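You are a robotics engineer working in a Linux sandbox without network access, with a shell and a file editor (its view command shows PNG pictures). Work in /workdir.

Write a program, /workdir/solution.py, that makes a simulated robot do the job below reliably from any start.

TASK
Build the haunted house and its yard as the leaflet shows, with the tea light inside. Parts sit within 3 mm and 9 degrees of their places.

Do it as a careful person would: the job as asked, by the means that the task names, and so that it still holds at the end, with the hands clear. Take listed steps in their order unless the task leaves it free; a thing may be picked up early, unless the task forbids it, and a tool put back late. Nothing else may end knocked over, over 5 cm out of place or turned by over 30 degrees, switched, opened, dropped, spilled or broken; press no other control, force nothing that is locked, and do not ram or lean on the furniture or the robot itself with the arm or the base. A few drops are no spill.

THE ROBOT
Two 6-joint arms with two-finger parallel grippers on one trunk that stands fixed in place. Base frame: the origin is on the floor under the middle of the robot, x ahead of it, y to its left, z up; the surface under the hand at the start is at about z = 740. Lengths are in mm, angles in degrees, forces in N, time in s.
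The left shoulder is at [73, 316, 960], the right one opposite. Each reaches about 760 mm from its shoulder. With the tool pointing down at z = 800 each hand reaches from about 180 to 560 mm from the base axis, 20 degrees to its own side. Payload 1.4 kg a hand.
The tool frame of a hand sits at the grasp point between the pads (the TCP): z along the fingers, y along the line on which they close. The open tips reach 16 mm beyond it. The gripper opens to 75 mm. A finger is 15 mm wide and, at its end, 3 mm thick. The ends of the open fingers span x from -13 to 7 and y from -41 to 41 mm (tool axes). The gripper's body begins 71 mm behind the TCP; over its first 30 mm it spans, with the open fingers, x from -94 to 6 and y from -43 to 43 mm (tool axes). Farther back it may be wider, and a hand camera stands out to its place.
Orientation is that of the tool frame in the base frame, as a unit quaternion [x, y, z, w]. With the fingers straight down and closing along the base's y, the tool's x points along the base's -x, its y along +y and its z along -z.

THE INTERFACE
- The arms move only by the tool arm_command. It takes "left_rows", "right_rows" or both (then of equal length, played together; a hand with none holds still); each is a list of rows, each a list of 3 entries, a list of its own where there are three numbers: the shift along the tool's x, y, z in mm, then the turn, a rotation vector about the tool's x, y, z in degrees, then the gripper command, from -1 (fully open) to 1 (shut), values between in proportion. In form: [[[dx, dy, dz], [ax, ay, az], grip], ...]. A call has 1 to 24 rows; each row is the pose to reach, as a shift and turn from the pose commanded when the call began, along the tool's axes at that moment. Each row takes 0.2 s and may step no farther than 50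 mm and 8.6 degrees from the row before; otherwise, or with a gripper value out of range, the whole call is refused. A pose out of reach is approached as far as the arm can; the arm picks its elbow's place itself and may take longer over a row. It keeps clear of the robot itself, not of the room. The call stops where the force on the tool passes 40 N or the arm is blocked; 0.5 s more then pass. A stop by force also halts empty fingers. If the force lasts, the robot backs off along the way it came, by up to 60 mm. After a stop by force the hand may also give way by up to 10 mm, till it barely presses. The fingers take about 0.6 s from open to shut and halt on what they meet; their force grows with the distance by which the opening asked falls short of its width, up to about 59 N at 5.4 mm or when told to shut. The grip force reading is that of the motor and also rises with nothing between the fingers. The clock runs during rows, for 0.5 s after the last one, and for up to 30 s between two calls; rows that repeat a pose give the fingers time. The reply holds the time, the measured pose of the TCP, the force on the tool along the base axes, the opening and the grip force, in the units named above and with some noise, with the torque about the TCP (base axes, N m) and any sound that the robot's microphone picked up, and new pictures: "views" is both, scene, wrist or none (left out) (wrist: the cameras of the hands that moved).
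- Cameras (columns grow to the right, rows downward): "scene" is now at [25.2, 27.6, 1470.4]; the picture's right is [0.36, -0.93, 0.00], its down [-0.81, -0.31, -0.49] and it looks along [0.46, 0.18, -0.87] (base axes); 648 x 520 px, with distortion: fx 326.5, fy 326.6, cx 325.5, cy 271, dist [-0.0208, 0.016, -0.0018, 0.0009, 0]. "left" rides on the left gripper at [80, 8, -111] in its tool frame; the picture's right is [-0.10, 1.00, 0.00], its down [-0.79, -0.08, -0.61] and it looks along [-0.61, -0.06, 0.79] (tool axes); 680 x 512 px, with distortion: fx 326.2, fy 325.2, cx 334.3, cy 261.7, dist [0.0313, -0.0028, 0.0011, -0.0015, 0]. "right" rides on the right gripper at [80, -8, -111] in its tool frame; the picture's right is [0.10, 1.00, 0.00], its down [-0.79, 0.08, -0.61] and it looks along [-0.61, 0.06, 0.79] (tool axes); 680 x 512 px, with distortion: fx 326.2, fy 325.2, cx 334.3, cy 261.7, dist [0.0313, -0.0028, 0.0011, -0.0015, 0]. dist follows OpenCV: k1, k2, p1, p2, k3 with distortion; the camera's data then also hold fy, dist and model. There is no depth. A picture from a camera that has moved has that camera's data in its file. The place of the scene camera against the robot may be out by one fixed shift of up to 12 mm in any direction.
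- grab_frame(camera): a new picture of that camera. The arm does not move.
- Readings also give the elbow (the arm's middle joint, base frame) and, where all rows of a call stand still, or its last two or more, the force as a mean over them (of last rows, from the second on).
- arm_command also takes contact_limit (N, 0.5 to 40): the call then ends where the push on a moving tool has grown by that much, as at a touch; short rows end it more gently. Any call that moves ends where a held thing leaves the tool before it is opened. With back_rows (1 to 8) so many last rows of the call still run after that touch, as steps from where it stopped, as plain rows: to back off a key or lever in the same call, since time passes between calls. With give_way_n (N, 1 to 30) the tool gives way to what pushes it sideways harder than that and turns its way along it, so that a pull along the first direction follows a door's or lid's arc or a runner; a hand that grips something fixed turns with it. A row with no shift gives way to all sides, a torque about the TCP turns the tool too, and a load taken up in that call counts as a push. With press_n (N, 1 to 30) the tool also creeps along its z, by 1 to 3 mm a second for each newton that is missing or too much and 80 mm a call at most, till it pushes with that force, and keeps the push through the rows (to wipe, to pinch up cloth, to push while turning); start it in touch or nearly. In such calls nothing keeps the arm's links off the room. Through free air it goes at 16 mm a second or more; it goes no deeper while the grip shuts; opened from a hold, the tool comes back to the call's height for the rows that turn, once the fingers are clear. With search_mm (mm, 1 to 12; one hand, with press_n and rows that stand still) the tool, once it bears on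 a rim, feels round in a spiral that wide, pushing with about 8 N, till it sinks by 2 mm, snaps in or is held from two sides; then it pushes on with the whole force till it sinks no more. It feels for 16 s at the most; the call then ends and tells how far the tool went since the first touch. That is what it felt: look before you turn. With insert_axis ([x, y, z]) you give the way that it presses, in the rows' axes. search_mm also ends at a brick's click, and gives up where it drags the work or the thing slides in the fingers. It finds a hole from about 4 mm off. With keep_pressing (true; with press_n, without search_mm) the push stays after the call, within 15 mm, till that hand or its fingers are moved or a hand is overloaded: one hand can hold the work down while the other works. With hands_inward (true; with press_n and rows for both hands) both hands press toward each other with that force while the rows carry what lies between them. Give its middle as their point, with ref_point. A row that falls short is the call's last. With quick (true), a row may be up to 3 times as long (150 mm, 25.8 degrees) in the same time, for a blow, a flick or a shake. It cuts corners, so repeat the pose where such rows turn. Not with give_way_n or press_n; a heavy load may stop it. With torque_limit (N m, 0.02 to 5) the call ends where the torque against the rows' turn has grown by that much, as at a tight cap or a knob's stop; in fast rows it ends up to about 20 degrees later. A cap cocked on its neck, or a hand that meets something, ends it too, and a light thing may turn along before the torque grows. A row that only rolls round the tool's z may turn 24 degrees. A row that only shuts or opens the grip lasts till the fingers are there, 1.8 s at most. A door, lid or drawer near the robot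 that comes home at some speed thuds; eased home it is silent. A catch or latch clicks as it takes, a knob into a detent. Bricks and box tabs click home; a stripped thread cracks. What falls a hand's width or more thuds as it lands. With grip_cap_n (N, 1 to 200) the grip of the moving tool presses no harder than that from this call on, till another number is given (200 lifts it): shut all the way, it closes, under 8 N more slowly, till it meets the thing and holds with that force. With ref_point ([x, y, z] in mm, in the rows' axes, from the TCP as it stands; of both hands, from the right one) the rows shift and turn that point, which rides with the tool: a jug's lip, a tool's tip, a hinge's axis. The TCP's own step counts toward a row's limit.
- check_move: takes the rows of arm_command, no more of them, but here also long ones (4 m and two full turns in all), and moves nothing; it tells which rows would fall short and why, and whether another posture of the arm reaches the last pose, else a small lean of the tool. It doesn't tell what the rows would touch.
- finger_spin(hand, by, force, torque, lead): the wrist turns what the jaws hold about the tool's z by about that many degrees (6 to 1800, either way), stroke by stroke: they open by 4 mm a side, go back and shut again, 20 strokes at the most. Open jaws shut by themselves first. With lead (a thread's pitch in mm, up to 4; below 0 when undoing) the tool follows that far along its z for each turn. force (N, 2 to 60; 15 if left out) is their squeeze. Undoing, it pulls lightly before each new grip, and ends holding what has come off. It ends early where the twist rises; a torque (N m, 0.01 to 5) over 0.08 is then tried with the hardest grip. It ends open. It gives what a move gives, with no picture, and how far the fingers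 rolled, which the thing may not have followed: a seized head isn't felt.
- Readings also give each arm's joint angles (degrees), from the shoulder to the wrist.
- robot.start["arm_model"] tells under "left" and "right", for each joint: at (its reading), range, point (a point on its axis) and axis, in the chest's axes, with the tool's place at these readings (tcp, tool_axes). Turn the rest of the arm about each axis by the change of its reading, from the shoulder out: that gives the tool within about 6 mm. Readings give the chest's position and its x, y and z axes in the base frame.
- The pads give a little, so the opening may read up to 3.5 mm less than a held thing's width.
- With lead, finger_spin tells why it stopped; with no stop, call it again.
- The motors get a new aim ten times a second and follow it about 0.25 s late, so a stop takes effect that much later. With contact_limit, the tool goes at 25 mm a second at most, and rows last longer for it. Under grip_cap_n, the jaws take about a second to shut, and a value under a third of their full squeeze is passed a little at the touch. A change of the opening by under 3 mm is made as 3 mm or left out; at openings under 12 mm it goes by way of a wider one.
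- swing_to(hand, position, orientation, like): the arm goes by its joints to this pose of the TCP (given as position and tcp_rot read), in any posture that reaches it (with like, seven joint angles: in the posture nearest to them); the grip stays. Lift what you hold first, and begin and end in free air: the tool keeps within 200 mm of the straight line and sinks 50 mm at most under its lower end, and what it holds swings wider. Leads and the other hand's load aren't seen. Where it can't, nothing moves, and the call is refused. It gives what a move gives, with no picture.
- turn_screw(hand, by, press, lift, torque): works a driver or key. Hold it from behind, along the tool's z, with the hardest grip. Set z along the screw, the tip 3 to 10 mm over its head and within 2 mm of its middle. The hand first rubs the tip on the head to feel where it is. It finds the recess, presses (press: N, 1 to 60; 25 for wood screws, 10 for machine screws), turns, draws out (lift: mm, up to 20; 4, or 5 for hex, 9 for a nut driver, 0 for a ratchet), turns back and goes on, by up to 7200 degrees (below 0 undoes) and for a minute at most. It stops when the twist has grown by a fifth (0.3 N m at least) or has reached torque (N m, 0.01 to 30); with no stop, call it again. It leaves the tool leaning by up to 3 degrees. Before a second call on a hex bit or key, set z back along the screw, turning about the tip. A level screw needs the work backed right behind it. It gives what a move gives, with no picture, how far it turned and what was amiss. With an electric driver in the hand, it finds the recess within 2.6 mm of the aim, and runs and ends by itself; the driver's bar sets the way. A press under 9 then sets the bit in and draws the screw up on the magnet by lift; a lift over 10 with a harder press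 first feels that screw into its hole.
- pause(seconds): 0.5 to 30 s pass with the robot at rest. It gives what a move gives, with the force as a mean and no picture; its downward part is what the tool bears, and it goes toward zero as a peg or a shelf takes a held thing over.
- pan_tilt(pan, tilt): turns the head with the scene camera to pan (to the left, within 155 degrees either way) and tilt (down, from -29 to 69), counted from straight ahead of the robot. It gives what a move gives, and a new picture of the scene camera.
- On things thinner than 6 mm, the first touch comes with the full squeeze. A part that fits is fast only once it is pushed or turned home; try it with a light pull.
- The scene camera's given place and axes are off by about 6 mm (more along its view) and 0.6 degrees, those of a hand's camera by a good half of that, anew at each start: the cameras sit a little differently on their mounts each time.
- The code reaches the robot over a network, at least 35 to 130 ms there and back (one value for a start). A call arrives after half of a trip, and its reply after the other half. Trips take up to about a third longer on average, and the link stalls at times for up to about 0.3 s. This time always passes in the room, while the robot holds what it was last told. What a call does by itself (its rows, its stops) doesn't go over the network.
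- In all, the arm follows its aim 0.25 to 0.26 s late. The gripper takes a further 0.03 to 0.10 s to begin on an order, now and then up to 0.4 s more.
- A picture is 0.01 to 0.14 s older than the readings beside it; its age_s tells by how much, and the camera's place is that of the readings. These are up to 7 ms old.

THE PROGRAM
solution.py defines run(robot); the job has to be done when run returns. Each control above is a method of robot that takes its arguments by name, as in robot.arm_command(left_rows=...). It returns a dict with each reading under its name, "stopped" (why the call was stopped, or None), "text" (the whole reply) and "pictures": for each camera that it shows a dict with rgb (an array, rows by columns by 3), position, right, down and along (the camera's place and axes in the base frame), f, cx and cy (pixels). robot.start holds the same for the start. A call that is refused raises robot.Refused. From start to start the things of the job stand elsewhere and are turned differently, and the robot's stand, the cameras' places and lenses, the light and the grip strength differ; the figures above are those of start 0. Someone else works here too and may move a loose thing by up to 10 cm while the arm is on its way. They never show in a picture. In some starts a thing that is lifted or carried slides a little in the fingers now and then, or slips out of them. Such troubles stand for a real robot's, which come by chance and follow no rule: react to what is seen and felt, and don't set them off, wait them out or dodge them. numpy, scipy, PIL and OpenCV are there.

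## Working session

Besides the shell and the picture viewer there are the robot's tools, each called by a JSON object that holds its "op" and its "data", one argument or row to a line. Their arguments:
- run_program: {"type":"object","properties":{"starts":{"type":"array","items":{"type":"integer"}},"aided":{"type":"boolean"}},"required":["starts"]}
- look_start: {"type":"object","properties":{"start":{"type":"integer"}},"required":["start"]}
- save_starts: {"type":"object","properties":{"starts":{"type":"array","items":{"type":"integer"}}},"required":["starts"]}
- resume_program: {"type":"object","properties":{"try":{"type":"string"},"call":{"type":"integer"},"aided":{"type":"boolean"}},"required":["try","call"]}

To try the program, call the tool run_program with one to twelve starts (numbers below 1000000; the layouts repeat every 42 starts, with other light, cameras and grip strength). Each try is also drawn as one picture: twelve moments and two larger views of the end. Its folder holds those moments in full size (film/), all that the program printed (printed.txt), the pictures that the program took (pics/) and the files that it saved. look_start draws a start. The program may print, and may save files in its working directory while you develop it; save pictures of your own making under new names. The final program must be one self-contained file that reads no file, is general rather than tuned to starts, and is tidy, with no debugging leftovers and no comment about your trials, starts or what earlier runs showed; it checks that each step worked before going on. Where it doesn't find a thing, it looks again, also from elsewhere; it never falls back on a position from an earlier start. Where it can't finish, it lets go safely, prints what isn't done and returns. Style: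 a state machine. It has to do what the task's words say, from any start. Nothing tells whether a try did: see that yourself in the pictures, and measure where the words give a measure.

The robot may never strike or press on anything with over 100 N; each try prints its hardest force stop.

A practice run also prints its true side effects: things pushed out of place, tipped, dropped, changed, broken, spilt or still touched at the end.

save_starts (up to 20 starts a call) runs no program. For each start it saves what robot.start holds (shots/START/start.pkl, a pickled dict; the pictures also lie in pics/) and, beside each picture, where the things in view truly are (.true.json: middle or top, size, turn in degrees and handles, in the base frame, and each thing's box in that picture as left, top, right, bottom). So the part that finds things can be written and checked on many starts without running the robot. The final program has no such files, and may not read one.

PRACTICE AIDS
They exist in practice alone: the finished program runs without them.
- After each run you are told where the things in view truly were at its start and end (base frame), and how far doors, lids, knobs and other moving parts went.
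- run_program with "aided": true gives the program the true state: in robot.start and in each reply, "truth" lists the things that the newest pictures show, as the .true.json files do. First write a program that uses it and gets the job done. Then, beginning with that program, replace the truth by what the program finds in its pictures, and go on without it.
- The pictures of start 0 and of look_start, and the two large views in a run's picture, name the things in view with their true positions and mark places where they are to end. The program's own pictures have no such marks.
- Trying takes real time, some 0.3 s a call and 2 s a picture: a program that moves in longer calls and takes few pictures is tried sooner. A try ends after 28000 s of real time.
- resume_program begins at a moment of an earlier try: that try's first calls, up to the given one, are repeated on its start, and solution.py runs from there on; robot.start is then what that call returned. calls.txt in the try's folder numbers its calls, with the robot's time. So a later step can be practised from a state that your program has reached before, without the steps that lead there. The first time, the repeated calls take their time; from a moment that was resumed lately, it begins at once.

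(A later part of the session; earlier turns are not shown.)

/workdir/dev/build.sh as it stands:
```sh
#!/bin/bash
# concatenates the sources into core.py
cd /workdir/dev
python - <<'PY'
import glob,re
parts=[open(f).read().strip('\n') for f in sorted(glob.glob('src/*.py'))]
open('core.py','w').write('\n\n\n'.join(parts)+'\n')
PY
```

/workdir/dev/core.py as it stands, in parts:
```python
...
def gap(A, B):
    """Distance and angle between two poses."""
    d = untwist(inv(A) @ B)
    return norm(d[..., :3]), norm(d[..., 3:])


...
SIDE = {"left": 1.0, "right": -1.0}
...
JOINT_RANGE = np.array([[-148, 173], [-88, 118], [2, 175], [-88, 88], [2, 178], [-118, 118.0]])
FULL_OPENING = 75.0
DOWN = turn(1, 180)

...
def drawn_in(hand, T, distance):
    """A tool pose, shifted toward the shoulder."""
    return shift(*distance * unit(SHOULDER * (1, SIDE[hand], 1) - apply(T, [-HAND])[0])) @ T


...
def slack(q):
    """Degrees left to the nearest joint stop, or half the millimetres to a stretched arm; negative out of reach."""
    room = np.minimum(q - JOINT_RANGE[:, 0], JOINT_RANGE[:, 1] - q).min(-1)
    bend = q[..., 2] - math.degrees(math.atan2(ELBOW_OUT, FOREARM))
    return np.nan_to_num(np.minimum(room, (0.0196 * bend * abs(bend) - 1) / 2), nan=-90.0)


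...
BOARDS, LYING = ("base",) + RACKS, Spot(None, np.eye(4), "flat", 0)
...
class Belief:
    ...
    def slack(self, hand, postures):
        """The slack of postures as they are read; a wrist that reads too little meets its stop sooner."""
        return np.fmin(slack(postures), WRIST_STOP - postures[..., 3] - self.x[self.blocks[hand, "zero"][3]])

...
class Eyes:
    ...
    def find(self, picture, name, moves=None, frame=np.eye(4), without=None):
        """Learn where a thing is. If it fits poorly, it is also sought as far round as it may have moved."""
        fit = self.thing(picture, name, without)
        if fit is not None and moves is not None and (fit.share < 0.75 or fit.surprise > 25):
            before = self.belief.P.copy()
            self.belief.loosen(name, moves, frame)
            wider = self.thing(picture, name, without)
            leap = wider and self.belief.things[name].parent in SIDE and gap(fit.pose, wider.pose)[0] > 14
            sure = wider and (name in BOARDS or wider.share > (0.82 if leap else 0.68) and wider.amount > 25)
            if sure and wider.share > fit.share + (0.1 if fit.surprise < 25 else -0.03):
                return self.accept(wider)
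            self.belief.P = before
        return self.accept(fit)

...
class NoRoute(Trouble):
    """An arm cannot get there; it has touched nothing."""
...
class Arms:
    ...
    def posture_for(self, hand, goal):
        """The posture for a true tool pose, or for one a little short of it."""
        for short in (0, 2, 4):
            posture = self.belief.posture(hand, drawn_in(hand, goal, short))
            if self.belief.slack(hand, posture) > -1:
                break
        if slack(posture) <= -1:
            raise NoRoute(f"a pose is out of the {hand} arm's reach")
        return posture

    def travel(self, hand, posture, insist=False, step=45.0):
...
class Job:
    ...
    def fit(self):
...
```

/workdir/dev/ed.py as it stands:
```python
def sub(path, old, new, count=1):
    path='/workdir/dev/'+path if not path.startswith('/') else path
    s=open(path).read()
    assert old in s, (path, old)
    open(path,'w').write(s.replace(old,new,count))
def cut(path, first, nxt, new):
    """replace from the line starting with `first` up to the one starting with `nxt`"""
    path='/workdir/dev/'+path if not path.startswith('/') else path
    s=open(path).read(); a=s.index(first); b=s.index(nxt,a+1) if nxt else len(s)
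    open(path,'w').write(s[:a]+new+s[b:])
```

```bash
cd /workdir/dev; cat src/80_job*
```

```text
# --------------------------------------------------------------------------
# The job, as a state machine
# --------------------------------------------------------------------------

MOST_TROUBLES, MOST_FITTINGS, MOST_INSPECTIONS = 8, 3, 3


class State(Enum):
    SURVEY = auto()
    CALIBRATE = auto()
    EXAMINE = auto()
    ARRANGE = auto()
    PLAN = auto()
    PICK = auto()
    CARRY = auto()
    FIT = auto()
    RELEASE = auto()
    CHECK = auto()
    RECOVER = auto()
    RETRIEVE = auto()
    INSPECT = auto()
    FINISH = auto()
    END = auto()


class Job:
    def __init__(self, robot):
        rng = np.random.default_rng(1)
        self.robot, self.belief = robot, Belief()
        self.arms, self.eyes = Arms(robot, self.belief, rng), Eyes(robot, self.belief, rng)
        self.finder = Finder(robot, self.belief, self.arms, self.eyes)
        self.spots = STOCK | {name: LYING for name in LOOSE}
        self.planner = Planner(self.belief, self.spots)
        self.todo, self.undone = list(LEAFLET), []
        self.missing, self.unexamined, self.uncalibrated = list(SEARCHES), set(LOOSE), list(SIDE)
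        self.arranged, self.inspections = False, 0
        self.troubles, self.tried = Counter(), {name: [] for name in LEAFLET}
        self.slide = self.hop = self.hand = self.fitting = self.trouble = None
        self.misfits = []  # the spots and manners in which the held piece has not gone in

    def run(self):
        state = State.SURVEY
        while state is not State.END:
            state = self.step(state)
        self.report()

    def report(self):
        if self.undone + self.todo:
            print("Not done:", ", ".join(self.undone + self.todo))
        else:
            print("The haunted house and its yard are built.")

    def step(self, state):
        try:
            return getattr(self, state.name.lower())()
        except (Trouble, self.robot.Refused, ValueError) as trouble:
            print(f"{state.name.lower()}: {trouble}")
            self.trouble = trouble
            blamed = trouble.name if isinstance(trouble, Missing) and trouble.name in LOOSE else self.current()
            self.troubles[blamed] += 1
            if self.troubles[blamed] > MOST_TROUBLES + 4:
                return State.END if state is State.FINISH else State.FINISH
            return State.RECOVER

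    def current(self):
        return self.todo[0] if self.todo else None

    def holding(self):
        return self.hand is not None and self.hand.holds()

    def give_up(self, name):
        """Leave a piece out, and with it those that rest on it."""
        if name in self.todo:
            self.todo.remove(name)
            self.undone.append(name)
        for other in (other for other, spot in LEAFLET.items() if name in spot.mates):
            self.give_up(other)

    def write_off(self, name):
        print("not found:", name)
        self.belief.put(name, None, NOWHERE, [0] * 6)
        self.give_up(name)

    def survey(self):
        hopeless = [name for name in self.missing if name in LOOSE and self.troubles[name] >= MOST_TROUBLES]
        self.unexamined |= set(self.missing) & set(LOOSE)
        lost = self.finder.survey([name for name in self.missing if name not in hopeless])
        if set(lost) & set(BOARDS):
            print("not found:", ", ".join(lost))
            return State.FINISH
        for name in lost + hopeless:
            self.write_off(name)
        self.missing = []
        return State.CALIBRATE

    def calibrate(self):
        while self.uncalibrated:
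            self.finder.calibrate(self.uncalibrated[0])
            self.uncalibrated.pop(0)
        return State.EXAMINE

    def examine(self):
        """Look closely at the loose things that have been moved, or may have been."""
        lying = set(self.planner.lying())
        if lying - self.unexamined:
            self.unexamined |= self.finder.strayed(lying - self.unexamined)
        for name in sorted(self.unexamined & lying):
            self.finder.examine(name)
            self.unexamined.discard(name)
        if self.holding():
            return State.CARRY
        return State.PLAN if self.arranged else State.ARRANGE

    def arrange(self):
        """Draw the base, or a rack, nearer where the arms could not do the rest well."""
        rest = self.todo, self.finder.front
        self.slide = self.slide or self.planner.rack_slide(*rest) or self.planner.base_slide(*rest)
        if self.slide is None:
            self.arranged = True
            return State.PLAN
        for name in self.planner.swept(self.slide):
            self.hop = self.planner.next_hop(name, self.tried[name], aside=True)
            return State.PICK
        slide, self.slide = self.slide, None
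        handle = self.planner.handle(slide)
        if handle is None:
            raise NoWay(f"no way to hold the {slide.board}")
        self.hand = Hand(self.finder, handle.start.hand, handle.start.name, handle.start.grasps[handle.index])
        self.hand.take_hold(0)
        self.planner.slid[slide.board] += 1
        self.unexamined.update(Room(self.belief).lying_on(slide.board))
        self.hand.drag(slide.board, slide.goal)
        if not self.hand.sight():
            raise Missing(slide.board)
        return State.EXAMINE

    def plan(self):
        if self.troubles[self.current()] >= MOST_TROUBLES:
            self.give_up(self.current())
        if not self.todo:
            return State.INSPECT
        if self.spots[self.current()] is LEAFLET[self.current()] and self.finder.confirm(self.current()):
            self.todo.remove(self.current())
            return State.PLAN
        self.slide = self.planner.rack_slide(self.todo, self.finder.front)
        if self.slide:
            return State.ARRANGE
        name = self.planner.in_the_way(self.current())
        self.hop = self.planner.next_hop(name or self.current(), self.tried[name or self.current()], aside=bool(name))
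        return State.PICK

    def pick(self):
        start, index = self.hop.start, self.hop.index
        self.hand = Hand(self.finder, start.hand, start.name, start.grasps[index])
        self.fitting, self.misfits = None, []
        self.tried[start.name].append((start.hand, index))
        self.hand.take_hold(start.manner(index))
        place = self.belief.things[start.name].nominal
        self.hand.attach()
        if self.spots[start.name] is LEAFLET[start.name] and start.spot.joint == "lap":
            self.fitting = Fitting(self.hand, LEAFLET[start.name], place, 0)
            if self.fitting.engaged():
                return State.FIT
        if not self.hand.draw_out(start.spot, start.spot.stroke):
            self.hand.leave(start.spot, place)
            raise Trouble(f"the {start.name} binds")
        return State.CARRY

    def carry(self):
        end, manner = self.planner.end_for(self.hop, self.misfits)
        self.fitting = Fitting(self.hand, end.spot, end.pose, manner)
        self.fitting.arrive()
        return State.FIT

    def fit(self):
        fitting = self.fitting
        for attempt in range(MOST_FITTINGS):
            fitting.measure(from_elsewhere=attempt > 1)
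            if fitting.insert() or not fitting.back_out():
                return State.RELEASE
        self.misfits.append((fitting.spot, fitting.manner))
        if fitting.spot.joint != "pegs":
            self.unexamined.update(self.planner.lying())
        raise Trouble(f"the {fitting.name} does not go in")

    def release(self):
        self.spots[self.hand.name] = self.fitting.spot
        self.hand.leave(self.fitting.spot, self.fitting.pose)
        return State.CHECK

    def check(self):
        name, fitting = self.hand.name, self.fitting
        if fitting.spot.joint == "flat":
            self.unexamined.add(name)
            return State.EXAMINE
        if not self.finder.confirm(name, [camera for camera in (fitting.watcher, fitting.side) if camera]):
            self.belief.loosen(name, LOOSE_IN_PLACE)
            raise Trouble(f"the {name} does not sit in its place")
        if fitting.spot is LEAFLET[name]:
            self.todo.remove(name)
        return State.EXAMINE

    def recover(self):
        """Get the hand free, and go on from what the trouble has left."""
        if isinstance(self.trouble, NoRoute) and self.hand is not None:
            with suppress(NoRoute):
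                self.arms.park(OTHER[self.hand.side])
        if self.holding() and not self.hand.grips():
            return State.RETRIEVE
        if self.holding() and self.fitting and self.fitting.engaged():
            return State.RELEASE
        if self.holding():
            self.hand.get_clear(self.fitting.spot if self.fitting else self.hop.start.spot)
        elif self.hand is not None and self.arms.grips[self.hand.side] == 1:
            self.hand.let_go()
            self.hand.withdraw()
        if isinstance(self.trouble, NoRoute):
            self.arms.park_both()
        if isinstance(self.trouble, NoWay):
            self.arranged, self.slide = False, None
            if self.troubles[self.current()] > 1:
                self.missing = self.planner.lying()
        if isinstance(self.trouble, Missing):
            self.missing = [name for name in SEARCHES if name == self.trouble.name or name in self.missing]
            self.arranged &= self.trouble.name != "base"
        return State.SURVEY if self.missing else State.CALIBRATE

    def retrieve(self):
        """Find a piece that has slipped from the fingers: in the joint that it was over, or else on the table."""
        name, last = self.hand.name, self.belief.pose(self.hand.name)
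        self.belief.attach(name, None, LOOSE_IN_PLACE)
        self.hand.let_go()
        self.hand.withdraw()
        for station in filter(None, (self.hop.start, self.fitting)):
            spot = station.spot
            if spot.board and gap(self.belief.pose(spot.board) @ station.pose, last)[0] < spot.stroke + 30:
                self.belief.put(name, spot.board, station.pose, SEATED)
                if self.finder.confirm(name):
                    self.spots[name] = self.spots[name] if station is self.hop.start else spot
                    return State.PLAN
        self.spots[name] = LYING
        if name in LOOSE:
            self.belief.put(name, None, flat(*last[:2, 3], TOP, 0), LOOSE_MOVES)
            self.missing.append(name)
            return State.SURVEY
        self.write_off(name)
        return State.PLAN

    def inspect(self):
        """Look over the whole work; a piece that has come out of its place is fitted anew, unless others rest on it."""
        self.inspections += 1
        built = [name for name in LEAFLET if name not in self.undone]
        for name in self.finder.displaced(built):
            covered = name == "tea light" or any(name in LEAFLET[other].mates for other in built)
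            self.belief.loosen(name, LOOSE_IN_PLACE)
            (self.undone if covered or self.inspections >= MOST_INSPECTIONS else self.todo).append(name)
        return State.PLAN if self.todo else State.FINISH

    def finish(self):
        if self.holding():
            self.hand.set_down()
        self.arms.park_both()
        return State.END


def run(robot):
    Job(robot).run()
```

```bash
cd /workdir/dev; cp -r src src_bak_042; sed -n '/def route/,/^    def [a-z_]*(self.*\n/p' src/35_room* | head -70; grep -n "posture_for\|\.slack(\|[^.]slack(" src/*.py | cut -c1-170; cat t_stretch.py | head -40
```

```text
    def route(self, hand, goal, rng, margin=14.0):
        """Postures that lead to the goal with room to spare, or None."""
        ends = np.array([self.postures[hand], goal])
        tools = self.belief.tools(hand, ends)
        at_ends = self.clearance(hand, tools)

        def free(a, b):
            count = int(way_length(hand, a, b) / 14) + 2
            way = self.belief.tools(hand, a + np.linspace(0, 1, count)[:, None] * (b - a))
            need = np.minimum(margin, np.min([at_ends[i] - 2 + 0.15 * gap(tools[i], way)[0] for i in (0, 1)], 0))
            return all((self.clearance(hand, way[k::3]) >= need[k::3]).all() for k in range(min(3, count)))

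        nodes = [*ends, HOME]
        for q, tool in zip(ends, tools):
            nodes += [q - (0, lift, 0, 0, 0, 0) for lift in (7, 18, 35)]
            nodes += [self.belief.postures(hand, T) for T in (shift(z=40) @ tool, shift(z=100) @ tool, tool @ shift(z=-50))]
        known = {}
        for _ in range(4):
            nodes = nodes[:2] + [q for q in nodes[2:] if slack(q) > 0.5]
            way = lazy_search(np.array(nodes), free, known)
            if way is not None:
                return [nodes[i] for i in way[1:]]
            more = ends[rng.integers(0, 2, 40)] + rng.normal(0, 18, (40, 6)) - (0, 15, 0, 0, 0, 0)
            more = more[slack(more) > 2]
            nodes += list(more[self.clearance(hand, self.belief.tools(hand, more)) > margin][:8])
        return None


def way_length(hand, a, b):
    """About how far the hand's farthest point goes between two postures."""
    way = forward(hand, a + np.linspace(0, 1, 5)[:, None] * (b - a))
    distances, angles = gap(way[:-1], way[1:])
    return distances.sum() + 1.5 * angles.sum()


def lazy_search(nodes, free, known, most=40):
    """Shortest way from node 0 to node 1; only the links that it would use are checked."""
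    lengths = norm((nodes[:, None] - nodes) * (1, 1, 1, 0.6, 0.6, 0.4)) + 5
    for _ in range(most):
        for (i, j), is_free in known.items():
            lengths[i, j] = lengths[j, i] = lengths[i, j] if is_free else np.inf
        costs, before = dijkstra(lengths, indices=0, return_predecessors=True)
        if np.isinf(costs[1]):
            return None
        way = [1]
        while way[0] != 0:
            way.insert(0, before[way[0]])
        for link in (tuple(sorted(pair)) for pair in zip(way, way[1:])):
            if link not in known:
                known[link] = free(nodes[link[0]], nodes[link[1]])
            if not known[link]:
                break
        else:
            return way
    return None
src/10_geometry.py:161:def slack(q):
src/30_belief.py:123:    def slack(self, hand, postures):
src/30_belief.py:125:        return np.fmin(slack(postures), WRIST_STOP - postures[..., 3] - self.x[self.blocks[hand, "zero"][3]])
src/35_room.py:157:            nodes = nodes[:2] + [q for q in nodes[2:] if slack(q) > 0.5]
src/35_room.py:162:            more = more[slack(more) > 2]
src/45_eyes.py:122:        good = slack(postures) > 7
src/50_moving.py:77:    def posture_for(self, hand, goal):
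src/50_moving.py:81:            if self.belief.slack(hand, posture) > -1:
src/50_moving.py:83:        if slack(posture) <= -1:
src/50_moving.py:121:        posture, other = self.posture_for(hand, goal), OTHER[hand]
src/50_moving.py:136:            wanted = self.posture_for(hand, goal)
src/50_moving.py:151:        wanted = self.posture_for(hand, goal)
src/50_moving.py:154:        return forward(hand, wanted + lead(self.posture_for(hand, shift(*way) @ goal) - wanted) + torques / STIFFNESS)
src/60_planning.py:62:        least = slack(postures).min(2)
src/70_skills.py:49:            spare = self.belief.slack(self.side, postures).min()
src/70_skills.py:261:                    self.arms.travel(other, self.arms.posture_for(other, view))
import pickle,glob,numpy as np,re
rows=[]
for d in sorted(glob.glob('/workdir/runs/0[34]*_start*')):
    try: L={n:(k,kw,r) for n,k,kw,r in pickle.load(open(d+'/calls.pkl','rb'))}
    except Exception as e: continue
    for l in open(d+'/log.txt'):
        m=re.match(r'\s*[\d.]+ #(\d+)\s+([lr]) (\S+) rows (\d+) lag \[(.*?)\]',l)
        if m and int(m[1]) in L:
            h={'l':'left','r':'right'}[m[2]]; r=L[int(m[1])][2]
            if h+'_joint angles' not in r: continue
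            rows.append((d.split('/')[-1],int(m[1]),h,m[3],np.array(m[5].split(),float),np.array(r[h+'_joint angles']),np.array(r[h+'_contact_force'])))
free=[r for r in rows if re.match('travel|slide<(settle|take_hold|withdraw|hover)',r[3])]
Q=np.array([r[5] for r in free]); G=np.array([np.linalg.norm(r[4]) for r in free])
for a,b in zip([15,24,27,30,32,34,37,40,45,55],[24,27,30,32,34,37,40,45,55,180]):
    m=(Q[:,3]>=a)&(Q[:,3]<b)
    if m.any(): print(f'elbow {a}..{b} n {m.sum()} lag mean {G[m].mean():.1f} p95 {np.percentile(G[m],95):.1f} max {G[m].max():.1f}')
for r in sorted(rows,key=lambda r:r[5][3])[:22]: print(*r[:4],r[4],np.round(r[5]),np.round(r[6]))
print()
for i in np.argsort(-G)[:14]: r=free[i]; print(*r[:4],r[4],np.round(r[5]),np.round(r[6]))
```

```bash
cd /workdir/dev; cat stub.py; cat harness.py | head -150; cat lg; cat ins.py | head -40; cat t_slip.py
```

```text
import sys; sys.path.insert(0,'/workdir/dev')
from harness import *
def run(robot):
    drive(robot, None, 1650)
"""development only: counts calls, logs fits and steps, saves checkpoints"""
import os; os.environ['OMP_NUM_THREADS']='1'; os.environ['OPENBLAS_NUM_THREADS']='1'
from load import *
import traceback, functools, resource
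cv2.setNumThreads(1)
LOG=[None]; NOW=[0.0,0]
def log(*a):
    if LOG[0] is None: LOG[0]=open('log.txt','a',buffering=1)
    print(f'{NOW[0]:6.1f} #{NOW[1]}',*a,file=LOG[0])
core.print=lambda *a:(log('PRINT',*a),print(f'{NOW[0]:.0f}',*a))
def r1(v): return '['+' '.join(f'{x:.1f}' for x in v)+']'
class Counted:
    def __init__(s,robot,n=0): s._r=robot; s.n=n; s.start=robot.start; s.Refused=robot.Refused; s.last=robot.start; s.log=[]; s.seen={}; s.note(robot.start)
    def note(s,r):
        for x in r.get('truth') or []:
            key=(x['name'],*x['centre'],x.get('yaw'),x.get('tilt'))
            if key not in s.seen and NOW[0]>=0: s.seen[key]=1; log('      TRUTH',x['name'],x['centre'],'yaw',x.get('yaw'),'tilt',x.get('tilt'))
    def __getattr__(s,k):
        f=getattr(s._r,k)
        def g(*a,**kw):
            r=f(*a,**kw); s.n+=1; s.last=r; NOW[:]=r.get('t',NOW[0]),s.n; s.note(r)
            s.log.append((s.n,k,kw,{a:b for a,b in r.items() if a not in('pictures','text')}))
            if r.get('heard'): log('      SOUND',r['heard'])
            return r
        return g
def save(obj,name):
    class P(pickle.Pickler):
        def persistent_id(s,o): return 'robot' if isinstance(o,Counted) else None
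    P(open(name,'wb')).dump(obj)
def restore(name,robot):
    class U(pickle.Unpickler):
        def persistent_load(s,p): return robot
    return U(open(name,'rb')).load()
def wrap(cls,name):
    def deco(g):
        f=getattr(cls,name); setattr(cls,name,lambda self,*a,**k:g(f,self,*a,**k))
    return deco
@wrap(Eyes,'take')
def _(f,self,camera):
    p=f(self,camera); p.n=self.robot.n; p.state=(self.belief.x.copy(),); return p
@wrap(Eyes,'thing')
def _(f,self,picture,name,*a,**k):
    self.label=name
    try: return f(self,picture,name,*a,**k)
    finally: self.label='fingers'
@wrap(Eyes,'match')
def _(f,self,picture,edges,relation,*a,**k):
    T0=relation(self.belief.x); fit=f(self,picture,edges,relation,*a,**k); label=getattr(self,'label','fingers')
    if fit is not None:
        fit.info=(picture,edges,label,untwist(inv(T0)@fit.pose))
        log(f'        ({picture.camera[0]} {label}: sh {fit.share:.2f} am {fit.amount:.0f} su {fit.surprise:.0f} d {r1(fit.info[3])})')
    return fit
@wrap(Eyes,'accept')
def _(f,self,fit):
    if fit is not None:
        picture,edges,label,d=fit.info; n=getattr(picture,'n',NOW[1])
        log(f'      {picture.camera[0]} {label}: {"ok" if fit else "NO"} sh {fit.share:.2f} am {fit.amount:.0f} su {fit.surprise:.0f} d {r1(d)}')
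        picture.marks=getattr(picture,'marks',[])+[(picture.project(apply(fit.pose,edges.points)).astype(np.float32),bool(fit),label)]
        pickle.dump((picture.camera,picture.marks),open(f'fit_{n:04d}.pkl','wb'))
    return f(self,fit)
@wrap(Arms,'play')
def _(f,self,hand,aims,**k):
    try: return f(self,hand,aims,**k)
    finally:
        a=self.belief.arms[hand]; F=JOB[0].fitting; who=sys._getframe(2).f_code.co_name+'<'+sys._getframe(3).f_code.co_name
        extra=''
        if STATE[0] is State.FIT and F.side==hand and F.hand.holds():
            extra='state '+r1(F.state())
            if F.manner: extra+=' edge '+r1(F.leading(F.state()))
        log(f'    {hand[0]} {who} rows {len(aims)} lag {r1(self.aims[hand][:3,3]-a.reading[:3,3])} w {a.opening:.1f} F {r1(self.robot.last.get(hand+'_contact_force',[0]))} {extra}')
@wrap(Fitting,'glance')
def _(f,self):
    s=f(self); who=sys._getframe(2).f_code.co_name
    log(f'  GLANCE {who} {self.name} aim {r1(self.aim)} read {r1(self.leading(self.state()))} seen {r1(self.leading(s))} state {r1(s)}'); return s
@wrap(Fitting,'insert')
def _(f,self):
    t=NOW[0]; r=f(self); log(f'  INSERT {self.name} {self.side} {self.spot.joint} manner {self.manner} {"OK" if r else "FAIL"} {NOW[0]-t:.0f}s'); return r
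@wrap(Hand,'draw_out')
def _(f,self,*a):
    r=f(self,*a); log(f'    drawn {self.name} {r}'); return r
@wrap(Finder,'strayed')
def _(f,self,names):
    o=f(self,names); log('    strayed',sorted(o),'of',sorted(names)); return o
@wrap(Finder,'offset')
def _(f,self,picture,name):
    o=f(self,picture,name); log('    offset',name,None if o is None else r1(o)); return o
JOB=[None]; STATE=[None]
def drive(robot,prepare=None,limit=1e9,resume=None):
    R=Counted(robot); state=State.SURVEY
    if resume: J,state,R.n=restore(resume,R); J.belief.read(robot.start)
    else: J=Job(R)
    JOB[0]=J
    if prepare: state=prepare(J) or state
    try:
        while state is not State.END:
            if state in (State.PLAN,State.ARRANGE,State.CARRY,State.INSPECT): save((J,state,R.n),f'ck_{R.n:04d}.pkl')
            if NOW[0]>limit and state in (State.PLAN,State.RECOVER,State.ARRANGE): state=State.FINISH
            STATE[0]=state; log(state.name,J.current(),f'cpu {time.process_time():.0f}'); new=J.step(state)
            if state in (State.PLAN,State.ARRANGE) and new is State.PICK:
                h=J.hop; log('  hop',h.start.name,h.start.hand,f'grasp {h.index} cost {h.cost:.1f}','to place' if h.end.spot is LEAFLET[h.start.name] else f'to stop {h.end.spot.board} {r1(h.end.spot.place[:2,3])}')
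            if state in (State.SURVEY,State.EXAMINE,State.ARRANGE) and J.planner.lying():
                for n in SEARCHES: T=J.belief.pose(n); log('  at',n,r1(T[:3,3]),f'yaw {heading(T):.1f} tilt {tilt_of(T):.1f}')
            state=new
        J.report()
    except Exception:
        log(traceback.format_exc()); print(traceback.format_exc()[-600:])
    pickle.dump(R.log,open('calls.pkl','wb'))
    log('end rss',resource.getrusage(resource.RUSAGE_SELF).ru_maxrss//1024,'cpu',time.process_time())
#!/usr/bin/env python3
"""lg RUN [a b] [-f fits] [-m moves] [-t truth] [-c cands] [-g regex]"""
import sys,re,glob
A=sys.argv[1:]; g=None
if '-g' in A: i=A.index('-g'); g=A[i+1]; del A[i:i+2]
fl=''.join(a[1:] for a in A if a[0]=='-'); A=[a for a in A if a[0]!='-']
run=sorted(glob.glob(f'/workdir/runs/{A[0]}'))[-1]; a,b=(int(A[1]),int(A[2])) if len(A)>2 else (0,99999)
for l in open(run+'/log.txt'):
    m=re.match(r' *([\d.]+) #(\d+)( +)(.*)',l)
    if not m: print(l.rstrip()); continue
    t,n,ind,s=m.groups(); n=int(n)
    if not a<=n<=b: continue
    if g: 
        if not re.search(g,s): continue
    elif s.startswith('('):
        if 'c' not in fl: continue
    elif s.startswith('TRUTH'):
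        if 't' not in fl: continue
    elif re.match(r'. .*: (ok|NO) ',s):
        if 'f' not in fl and ': NO' not in s or 'fingers: ok' in s: continue
    elif re.match(r'[lr] \S+<',s):
        if 'm' not in fl: continue
        s=re.sub(r' rows (\d+)',r'x\1',s)
        if 'F' not in fl: s=re.sub(r' F \[.*?\]','',s)
        if 'l' not in fl: s=re.sub(r' lag \[.*?\]','',s)
    elif s.startswith('at '):
        if 'a' not in fl: continue
    print(f'{float(t):.0f}#{n}',s.strip()[:170])
import glob,re,sys
from collections import defaultdict
S=defaultdict(list)
for f in sorted(glob.glob('/workdir/runs/'+sys.argv[1]+'/log.txt')):
    st=f.split('start')[-1].split('/')[0]; cur=None
    for l in open(f):
        m=re.search(r'INSERT (.*) (left|right) (\w+) manner (\S+) (OK|FAIL) (\d+)s',l)
        if m:
            key=(m[1],m[3]); 
            if S[key] and S[key][-1][0]==st and S[key][-1][1][-1]=='x': S[key][-1][1]+='o' if m[5]=='OK' else 'x'
            else: S[key].append([st,'o' if m[5]=='OK' else 'x'])
for k,v in S.items():
    print(f'{k[0]:17s}{k[1]:7s}', f'first {sum(x[1]=="o" for x in v)}/{len(v)}',' '.join(f'{a}:{len(b)}{b[-1]}' for a,b in v if b!='o'))
import glob,re,numpy as np
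rows=[]
for f in sorted(glob.glob('/workdir/runs/0[34]*_start*/log.txt')):
    state=None; cur=None; L=open(f).read().split('\n')
    for i,l in enumerate(L):
        m=re.match(r'\s*[\d.]+ #\d+ ([A-Z]+) (.*) cpu',l)
        if m: state=m[1]
        m=re.match(r'\s*[\d.]+ #\d+\s+hop (.*) (left|right) grasp',l)
        if m: cur,hand=m[1],m[2][0]
        m=re.match(r'\s*[\d.]+ #(\d+)\s+([lr]) (.*): ok sh ([\d.]+) am (\d+) su (\d+) d \[(.*)\]',l)
        if m and state=='FIT' and m[3]==cur:
            d=np.array(m[7].split(),float)
            if np.linalg.norm(d[:3])>5 or np.linalg.norm(d[3:])>7:
                prev=[re.search(r'sh ([\d.]+) am (\d+)',x)[1] for x in L[i-2:i] if cur in x and '(' in x]
                nxt=next((x for x in L[i+1:i+14] if f' {hand} {cur}: ' in x and '(' not in x),'')
                rows.append((np.linalg.norm(d[3:]),f.split('/')[3],m[1],cur,'own' if m[2]==hand else 'watch',prev,'am',m[5],'su',m[6],d,nxt[nxt.find(': '):][:22]))
rows.sort(key=lambda r:-r[0]); print(len(rows))
for r in rows[:45]: print(*r[1:])
```

```bash
cd /workdir/dev; cat > /tmp/e.py <<'EOF'
from ed import *
sub('src/50_moving.py','''        """The posture for a true tool pose, or for one a little short of it."""
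        for short in (0, 2, 4):
            posture = self.belief.posture(hand, drawn_in(hand, goal, short))
            if self.belief.slack(hand, posture) > -1:
                break
        if slack(posture) <= -1:
            raise NoRoute(f"a pose is out of the {hand} arm's reach")
        return posture
''','''        """The posture for a true tool pose, or for one a little short of it where the arm is at its limits."""
        for short in range(10):
            posture = self.belief.posture(hand, drawn_in(hand, goal, short))
            if posture[2] > LEAST_ELBOW and (self.belief.slack(hand, posture) if short < 4 else slack(posture)) > -1:
                return posture
        raise NoRoute(f"a pose is out of the {hand} arm's reach")
''')
sub('src/10_geometry.py','''FULL_OPENING = 75.0
''','''LEAST_ELBOW = 30.0  # a straighter arm does not follow its commands well
FULL_OPENING = 75.0
''')
sub('src/35_room.py','''if slack(q) > 0.5]''','''if slack(q) > 0.5 and q[2] > LEAST_ELBOW - 3]''')
sub('src/45_eyes.py','''            leap = wider and self.belief.things[name].parent in SIDE and gap(fit.pose, wider.pose)[0] > 14
            sure = wider and (name in BOARDS or wider.share > (0.82 if leap else 0.68) and wider.amount > 25)
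''','''            leap = wider and self.belief.things[name].parent in SIDE and np.greater(gap(fit.pose, wider.pose), (14, 12)).any()
            sure = wider and (name in BOARDS or wider.share > (max(0.82, fit.share + 0.4) if leap else 0.68) and wider.amount > 25)
''')
EOF
PYTHONPATH=. python3 /tmp/e.py; ./build.sh; diff final_042.py core.py; awk '{ if (length($0)>130) print FILENAME": "FNR": "length($0) }' core.py; python3 t_slip.py | head -30 | cut -c1-200; cat smoke.py | head -40
```

```text
107a108
> LEAST_ELBOW = 30.0  # a straighter arm does not follow its commands well
910c911
<             nodes = nodes[:2] + [q for q in nodes[2:] if slack(q) > 0.5]
---
>             nodes = nodes[:2] + [q for q in nodes[2:] if slack(q) > 0.5 and q[2] > LEAST_ELBOW - 3]
1203,1204c1204,1205
<             leap = wider and self.belief.things[name].parent in SIDE and gap(fit.pose, wider.pose)[0] > 14
<             sure = wider and (name in BOARDS or wider.share > (0.82 if leap else 0.68) and wider.amount > 25)
---
>             leap = wider and self.belief.things[name].parent in SIDE and np.greater(gap(fit.pose, wider.pose), (14, 12)).any()
>             sure = wider and (name in BOARDS or wider.share > (max(0.82, fit.share + 0.4) if leap else 0.68) and wider.amount > 25)
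1382,1383c1383,1384
<         """The posture for a true tool pose, or for one a little short of it."""
<         for short in (0, 2, 4):
---
>         """The posture for a true tool pose, or for one a little short of it where the arm is at its limits."""
>         for short in range(10):
1385,1389c1386,1388
<             if self.belief.slack(hand, posture) > -1:
<                 break
<         if slack(posture) <= -1:
<             raise NoRoute(f"a pose is out of the {hand} arm's reach")
<         return posture
---
>             if posture[2] > LEAST_ELBOW and (self.belief.slack(hand, posture) if short < 4 else slack(posture)) > -1:
>                 return posture
>         raise NoRoute(f"a pose is out of the {hand} arm's reach")
core.py: 430: 131
core.py: 1205: 131
core.py: 1750: 132
core.py: 1805: 131
core.py: 2251: 131
core.py: 2399: 131
27
041_start551 106 tea light watch ['0.22', '0.71'] am 40 su 22 [ -1.2  -2.2 -10.9 -26.2  15.2   0.1] : ok sh 0.68 am 39 su 
041_start551 70 tea light watch ['0.66', '0.89'] am 48 su 20 [ -0.2  -1.4  11.9  24.6 -14.2   0. ] : NO sh 0.10 am 7 su 1
035_start449 738 left roof board watch ['0.52', '0.69'] am 95 su 5 [-3.7 -0.7 -0.4 -0.2 17.6 -0.1] : ok sh 0.75 am 221 su
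035_start449 739 left roof board own ['0.39', '0.75'] am 221 su 4 [  5.   -0.    1.8  -0.  -17.6   0.1] : ok sh 0.77 am 231 su
036_start460 105 tea light watch ['0.57', '0.81'] am 39 su 3 [ 2.6  3.7  8.7  9.2 -5.3 -0. ] : ok sh 0.83 am 48 su 
031_start423 52 tea light watch ['0.51', '0.70'] am 29 su 2 [-3.4  2.  -2.   5.3  8.2  0. ] : NO sh 0.46 am 22 su 
036_start460 36 tea light watch ['0.57', '0.72'] am 28 su 9 [ -2.   -2.6 -18.1  -6.6   3.9  -0. ] : ok sh 0.56 am 28 su 
030_start367 280 left roof board watch ['0.56', '0.78'] am 79 su 33 [ 0.3 -2.1 -5.5 -5.7  0.7 -0.4] : NO sh 0.26 am 75 su 
030_start373 107 right wall watch ['0.86', '0.87'] am 197 su 2 [ 4.1 -0.5 -7.2 -0.  -5.7 -0.1] : ok sh 0.56 am 88 su 
037_start510 316 door gable watch ['0.71', '0.82'] am 161 su 3 [ 0.8  0.4  6.8  0.1 -4.1 -0.3] : ok sh 0.73 am 153 su
041_start555 281 right roof board watch ['0.48', '0.74'] am 33 su 3 [-1.2 -0.1  9.9  0.1  3.9 -0.2] : NO sh 0.29 am 83 su 
030_start336 101 right wall watch ['0.80'] am 201 su 24 [ 0.9 -0.6 -5.7 -0.1 -2.9 -0.1] : ok sh 0.71 am 115 su
030_start367 615 ghost watch ['0.64', '0.62'] am 54 su 29 [ 2.5  1.5 -6.5  0.2 -2.6  0. ] : ok sh 0.81 am 68 su 
041_start562 427 tall tree watch ['0.67', '0.67'] am 118 su 13 [ 6.8 -0.4 -3.4 -0.  -2.4  0. ] : ok sh 0.92 am 163 su
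041_start562 614 right fence watch ['0.98'] am 69 su 18 [-4.1  1.  -4.3  0.2  1.9  0.3] : ok sh 0.88 am 85 su 
035_start437 67 left wall watch ['0.83', '0.83'] am 191 su 4 [ 0.9  0.9 -6.3 -0.2  1.9 -0.1] : ok sh 0.92 am 219 su
030_start372 101 left wall watch ['0.85', '0.88'] am 211 su 3 [ 2.6 -1.1 -7.5 -0.1 -1.6 -0.2] : ok sh 0.66 am 90 su 
036_start460 94 tea light own ['0.79'] am 34 su 24 [-2.1 -3.5  5.  -1.2  0.7  0. ] : ok sh 0.86 am 30 su 
030_start336 134 window gable watch ['0.89'] am 226 su 11 [-3.8 -0.2 -3.6  0.1  1.3 -0.3] : ok sh 0.91 am 252 su
041_start550 393 tall tree watch ['0.58', '0.66'] am 128 su 20 [ 3.7 -0.2 -5.7 -0.  -1.2 -0.1] : ok sh 0.88 am 144 su
035_start446 64 left wall watch ['0.77'] am 158 su 18 [ 1.1 -0.  -6.  -0.1 -0.8  0. ] : ok sh 0.89 am 213 su
030_start373 487 ghost watch ['0.92'] am 60 su 13 [-1.8 -0.2 -4.8  0.1  0.7  0.1] : ok sh 0.79 am 71 su 
030_start352 151 window gable watch ['0.73', '0.71'] am 296 su 15 [ 4.8 -1.9 -0.4 -0.4  0.  -0.5] : ok sh 0.86 am 113 su
041_start564 407 tall tree watch ['0.64', '0.81'] am 59 su 2 [-0.2  0.8 -7.5  0.5  0.3 -0.1] : NO sh 0.50 am 36 su 
041_start564 405 tall tree watch ['0.62', '0.83'] am 61 su 2 [-0.2  0.8 -7.6  0.4  0.3 -0.1] : ok sh 0.53 am 35 su 
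031_start429 625 left fence watch ['0.90'] am 76 su 19 [-5.2 -0.7 -1.3  0.1 -0.1  0.4] : ok sh 0.74 am 76 su 
041_start551 210 window gable watch ['0.80'] am 240 su 12 [-4.9  1.4 -1.2  0.2  0.3 -0.1] : ok sh 0.85 am 207 su
"""smoke.py K : runs /workdir/solution.py on the offline stand-in"""
import sys,os,shutil
k=int(sys.argv[1]); d=f'/tmp/smoke/start{k}'; shutil.rmtree(d,ignore_errors=True); os.makedirs(d)
sys.path[:0]=['/workdir/dev','/workdir']
import fake
os.chdir(d)
import solution, harness
R=fake.Fake(k)
class Proxy:
    def __getattr__(s,a): return harness.STATE[0] if a=='state' else getattr(harness.JOB[0],a)
R.job=Proxy()
solution.run(R)
print('t',round(R.t),'calls',R.calls,R.hits,R.events[:5])
```

```bash
cd /workdir/dev; cat > /tmp/e.py <<'EOF'
from ed import *
sub('src/45_eyes.py','''            sure = wider and (name in BOARDS or wider.share > (max(0.82, fit.share + 0.4) if leap else 0.68) and wider.amount > 25)
''','''            least = max(0.82, fit.share + 0.4) if leap else 0.68
            sure = wider and (name in BOARDS or wider.share > least and wider.amount > 25)
''')
EOF
PYTHONPATH=. python3 /tmp/e.py; ./build.sh; nproc; cp stub.py ../solution.py; (for k in 18 22 14 5; do (timeout 560 python3 smoke.py $k > /tmp/smoke_$k.txt 2>&1 &) ; done; sleep 5; while pgrep -f smoke.py >/dev/null; do sleep 3; done); cp final_042.py ../solution.py; for k in 18 22 14 5; do echo == $k; tail -8 /tmp/smoke_$k.txt | cut -c1-200; done
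```

```text
2
== 18
790 The haunted house and its yard are built.
t 790 calls 513 {'ARRANGE tea light l fine left wall': -2.0, 'ARRANGE tea light l fine base': -5.5, 'FIT tea light r fine base': -0.9, 'RELEASE tea light r fine base': -5.7, 'RELEASE left gravestone r
== 22
210 plan: no way to move the window gable
843 The haunted house and its yard are built.
t 843 calls 537 {'ARRANGE tea light l fine left wall': -2.0, 'FIT tea light l fine base': -1.1, 'RELEASE tea light l fine base': -5.8, 'FIT ghost r fine arm': -1.0, 'RELEASE ghost r fine arm': -1.5, '
== 14
843 The haunted house and its yard are built.
t 843 calls 536 {'ARRANGE tea light l fine right wall': -2.0, 'ARRANGE tea light l fine base': -5.9, 'FIT tea light r fine base': -0.5, 'RELEASE tea light r fine base': -5.7, 'PICK left gravestone r f
== 5
786 fit: the ghost does not go in
831 fit: the ghost does not go in
1099 The haunted house and its yard are built.
t 1099 calls 695 {'ARRANGE tea light l fine left wall': -2.0, 'ARRANGE tea light l fine base': -5.8, 'FIT tea light r fine base': -1.4, 'RELEASE tea light r fine base': -5.3, 'RELEASE left roof board 
```

```bash
cd /workdir/dev; grep -n "hop ghost\|INSERT ghost\|GLANCE.*ghost" /tmp/smoke/start5/log.txt | cut -c1-200 | head -30; grep -n "hop" /tmp/smoke/start22/log.txt | cut -c1-120 | head -30; for d in ../runs/0[34]*_start*; do s=${d##*start}; if [ $((s%42)) = 5 ] && [ -f $d/log.txt ]; then echo $d; grep "hop ghost\|INSERT ghost" $d/log.txt | cut -c1-120; fi; done
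```

```text
1492: 714.2 #462   hop ghost right grasp 16 cost 7.2 to stop base [70.0 -96.0]
1534: 747.1 #479   GLANCE land ghost aim [0.0 -2.0] read [0.8 -0.7 -2.0] seen [-0.0 -0.1 -2.0] state [-0.0 -0.0 6.2 -16.0 0.0 0.0]
1544: 751.0 #482   GLANCE press_home ghost aim [0.0 -2.0] read [6.7 8.4 -24.6] seen [6.8 8.6 -24.6] state [6.8 8.6 -16.9 1.8 -2.1 0.2]
1545: 751.0 #482   INSERT ghost right slot manner 1 FAIL 7s
1568: 759.8 #491   GLANCE land ghost aim [0.0 -2.0] read [0.2 -0.5 -1.7] seen [-0.0 -0.0 -1.9] state [-0.0 0.0 6.3 -16.0 -0.1 0.0]
1578: 763.7 #494   GLANCE press_home ghost aim [0.0 -2.0] read [6.6 8.6 -24.7] seen [7.5 8.5 -24.8] state [7.5 8.5 -17.2 1.7 -2.3 0.2]
1579: 763.7 #494   INSERT ghost right slot manner 1 FAIL 7s
1603: 776.5 #504   GLANCE land ghost aim [0.0 -2.0] read [-0.0 -0.3 -1.7] seen [-0.0 -0.1 -1.9] state [-0.0 0.0 6.4 -16.0 -0.0 -0.1]
1613: 780.4 #507   GLANCE press_home ghost aim [0.0 -2.0] read [6.3 8.7 -24.6] seen [7.7 8.4 -24.7] state [7.7 8.4 -17.0 1.7 -2.3 0.1]
1614: 780.4 #507   INSERT ghost right slot manner 1 FAIL 7s
1645: 794.0 #518   GLANCE land ghost aim [0.0 -2.0] read [0.1 -0.1 -1.8] seen [-0.0 -0.0 -1.8] state [-0.0 0.0 6.4 -16.0 0.0 -0.0]
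1655: 797.9 #521   GLANCE press_home ghost aim [0.0 -2.0] read [6.0 9.0 -24.7] seen [7.7 8.1 -24.7] state [7.7 8.1 -17.1 1.7 -2.3 0.3]
1656: 797.9 #521   INSERT ghost right slot manner 1 FAIL 7s
1679: 806.7 #530   GLANCE land ghost aim [0.0 -2.0] read [0.1 -0.1 -1.9] seen [-0.0 -0.0 -1.9] state [-0.0 0.0 6.4 -16.0 0.0 -0.0]
1689: 810.6 #533   GLANCE press_home ghost aim [0.0 -2.0] read [5.9 9.1 -24.6] seen [7.7 8.1 -24.7] state [7.7 8.1 -17.1 1.7 -2.3 0.2]
1690: 810.6 #533   INSERT ghost right slot manner 1 FAIL 7s
1714: 821.2 #543   GLANCE land ghost aim [0.0 -2.0] read [0.2 -0.5 -1.8] seen [0.0 -0.0 -1.9] state [-0.0 0.0 6.3 -16.0 -0.0 -0.1]
1724: 825.1 #546   GLANCE press_home ghost aim [0.0 -2.0] read [6.0 8.8 -24.6] seen [7.5 8.5 -24.8] state [7.5 8.5 -17.2 1.7 -2.3 0.2]
1725: 825.1 #546   INSERT ghost right slot manner 1 FAIL 7s
1756: 855.1 #560   GLANCE land ghost aim [0.0 -2.0] read [1.5 -0.5 -1.7] seen [-0.0 0.0 -2.0] state [-0.0 -0.1 6.6 16.0 0.1 0.1]
1766: 859.0 #563   GLANCE press_home ghost aim [0.0 -2.0] read [-0.8 0.8 -7.6] seen [-0.1 0.1 -7.8] state [-0.1 -0.1 0.2 -1.6 -1.8 0.2]
1767: 859.0 #563   INSERT ghost right slot manner -1 OK 7s
1782: 864.1 #567   hop ghost right grasp 76 cost 7.3 to stop base [70.0 -96.0]
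1825: 896.3 #584   GLANCE land ghost aim [0.0 -2.0] read [1.4 -0.9 -2.2] seen [-0.0 -0.1 -2.0] state [-0.0 -0.0 6.2 -16.0 0.0 -0.0]
1835: 900.2 #587   GLANCE press_home ghost aim [0.0 -2.0] read [-0.4 0.2 -7.8] seen [0.0 0.0 -7.7] state [-0.0 0.0 -0.0 1.7 -2.1 -0.2]
1836: 900.2 #587   INSERT ghost right slot manner 1 OK 7s
1851: 904.9 #591   hop ghost left grasp 13 cost 0.1 to place
1893: 932.4 #607   GLANCE land ghost aim [0.0 -2.0] read [0.2 -0.3 -2.1] seen [0.0 -0.1 -2.2] state [0.0 0.1 6.1 16.0 -0.0 0.0]
1903: 936.3 #610   GLANCE press_home ghost aim [0.0 -2.0] read [-0.2 1.2 -7.7] seen [0.0 0.1 -7.9] state [0.0 -0.1 -0.3 -0.3 -0.2 -0.2]
1904: 936.3 #610   INSERT ghost left slot manner -1 OK 7s
182:  70.5 #37   hop tea light right grasp 44 cost 8.5 to stop right rack [-75.0 -62.0]
256: 103.2 #57   hop tea light left grasp 22 cost 3.5 to place
337: 134.8 #80   hop left wall left grasp 19 cost 4.2 to place
413: 171.3 #104   hop right wall left grasp 10 cost 1.1 to place
555: 227.1 #141   hop window gable left grasp 45 cost 0.2 to place
635: 262.8 #167   hop door gable left grasp 16 cost 0.1 to place
718: 304.8 #196   hop ridge left grasp 67 cost 6.1 to place
793: 337.2 #218   hop left roof board left grasp 3 cost 1.8 to place
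894: 387.5 #250   hop right roof board right grasp 12 cost 1.1 to place
987: 427.0 #278   hop bat left grasp 15 cost 1.2 to place
1051: 460.7 #300   hop forked tree left grasp 44 cost 4.1 to place
1129: 503.3 #326   hop tall tree left grasp 42 cost 1.1 to place
1197: 544.6 #352   hop left gravestone right grasp 53 cost 1.1 to place
1266: 579.7 #375   hop right gravestone right grasp 19 cost 0.2 to place
1334: 612.8 #397   hop pumpkin right grasp 17 cost 5.0 to stop base [70.0 -96.0]
1402: 645.9 #419   hop pumpkin left grasp 14 cost 0.0 to place
1470: 684.4 #442   hop ghost right grasp 17 cost 5.2 to stop base [70.0 -96.0]
1536: 724.3 #466   hop ghost left grasp 13 cost 0.0 to place
1604: 756.2 #488   hop left fence left grasp 7 cost 4.7 to place
1672: 793.3 #510   hop right fence right grasp 23 cost 3.8 to place
../runs/031_start425
 896.3 #491   hop ghost right grasp 20 cost 5.8 to stop base [70.0 -96.0]
 949.7 #514   INSERT ghost right slot manner 1 OK 10s
 955.5 #518   hop ghost left grasp 15 cost 0.2 to place
 998.2 #541   INSERT ghost left slot manner -1 OK 13s
../runs/041_start551
 954.4 #587   hop ghost right grasp 20 cost 5.8 to stop base [70.0 -96.0]
1010.9 #615   INSERT ghost right slot manner 1 OK 13s
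1016.4 #619   hop ghost left grasp 15 cost 0.1 to place
1056.5 #642   INSERT ghost left slot manner -1 OK 11s
```

```bash
cd /workdir/dev; sed -n 1526,1545p /tmp/smoke/start5/log.txt | grep -v "^ *[0-9.]* #[0-9]* *(" | cut -c1-220; python3 - <<'EOF'
import pickle,numpy as np
L={n:(k,kw,r) for n,k,kw,r in pickle.load(open('/tmp/smoke/start5/calls.pkl','rb'))}
for n in range(474,484):
    k,kw,r=L[n]
    if 'right_joint angles' in r: print(n,k,np.round(r['right_joint angles'],1),np.round(r['right_position'],1))
EOF
grep -n "def contact\|def constrain\|slot" fake.py | head -20
```

```text
 747.1 #479       l base: ok sh 0.90 am 690 su 0 d [-0.0 0.0 -0.0 -0.0 0.0 -0.0]
 747.1 #479       r base: ok sh 0.90 am 471 su 0 d [0.6 -0.7 -0.1 -0.0 -0.1 0.1]
 747.1 #479       l ghost: ok sh 0.90 am 91 su 0 d [-0.1 0.1 0.0 0.0 -0.0 -0.0]
 747.1 #479       r ghost: ok sh 0.90 am 68 su 0 d [0.0 -0.0 0.0 -0.0 -0.0 0.0]
 747.1 #479   GLANCE land ghost aim [0.0 -2.0] read [0.8 -0.7 -2.0] seen [-0.0 -0.1 -2.0] state [-0.0 -0.0 6.2 -16.0 0.0 0.0]
 751.0 #480     r follow<right rows 12 lag [-0.1 1.1 3.0] w 3.2 F [0.0 0.0 0.0] state [6.8 8.5 -17.0 1.8 -2.1 0.2] edge [6.7 8.5 -24.6]
 751.0 #482       l base: ok sh 0.90 am 674 su 0 d [-0.0 0.0 -0.0 -0.0 0.0 -0.0]
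 751.0 #482       r base: ok sh 0.90 am 609 su 0 d [-0.1 -0.2 -0.1 0.0 -0.0 0.0]
 751.0 #482       l ghost: ok sh 0.90 am 51 su 0 d [0.1 0.0 -0.0 0.0 -0.0 0.0]
 751.0 #482       r ghost: ok sh 0.90 am 54 su 0 d [-0.1 -0.0 -0.0 -0.0 0.0 0.0]
 751.0 #482   GLANCE press_home ghost aim [0.0 -2.0] read [6.7 8.4 -24.6] seen [6.8 8.6 -24.6] state [6.8 8.6 -16.9 1.8 -2.1 0.2]
 751.0 #482   INSERT ghost right slot manner 1 FAIL 7s
476 arm_command [  68.    48.3    0.    81.1   32.6   94.7 -114.2] [310.2 175.6 807.1]
477 arm_command [  67.9   48.5    0.    82.1   31.4   94.6 -114.3] [310.2 173.6 801.6]
480 arm_command [  70.3   70.7    0.    41.2   67.4  100.  -113.3] [306.4 184.3 781. ]
483 arm_command [  70.5   69.3    0.    40.7   66.9  101.3 -113. ] [311.  191.5 798. ]
```

```bash
cd /workdir/dev; python3 - <<'EOF'
import pickle,glob,numpy as np
from collections import defaultdict
M=defaultdict(list)
for d in sorted(glob.glob('/workdir/runs/0[34]*_start*')):
    if int(d.split('/')[-1][:3])>42: continue
    try: L=pickle.load(open(d+'/calls.pkl','rb'))
    except Exception: continue
    s=int(d.split('start')[-1]); e=[r[h+'_joint angles'][3] for n,k,kw,r in L if k=='arm_command' for h in('left','right') if h+'_rows' in kw and h+'_joint angles' in r]
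    if len(e)>100: M[s%42].append((s,round(min(e)),int((np.array(e)<31).sum())))
for k in sorted(M,key=lambda k:min(x[1] for x in M[k]))[:20]: print(k,M[k])
print(sorted(set(range(42))-set(M)))
EOF
cp stub.py ../solution.py
```

```text
18 [(438, 22, 3), (480, 19, 4), (522, 21, 3), (522, 35, 0), (564, 27, 4)]
10 [(430, 27, 3), (556, 22, 6)]
0 [(336, 25, 6), (504, 38, 0)]
8 [(428, 31, 1), (512, 25, 1)]
11 [(347, 27, 2), (473, 27, 2), (515, 28, 2)]
31 [(367, 31, 0), (535, 27, 2)]
17 [(437, 27, 1)]
41 [(377, 29, 2)]
2 [(422, 30, 1), (548, 29, 1)]
5 [(425, 34, 0), (551, 29, 1)]
21 [(441, 29, 1)]
37 [(373, 30, 1), (541, 34, 0)]
14 [(392, 31, 0), (476, 30, 1)]
3 [(423, 33, 0), (549, 31, 0)]
22 [(442, 31, 0)]
28 [(448, 31, 2)]
33 [(453, 31, 1)]
35 [(455, 32, 0)]
16 [(352, 33, 0), (562, 35, 0)]
12 [(432, 40, 0), (558, 33, 0)]
[]
```

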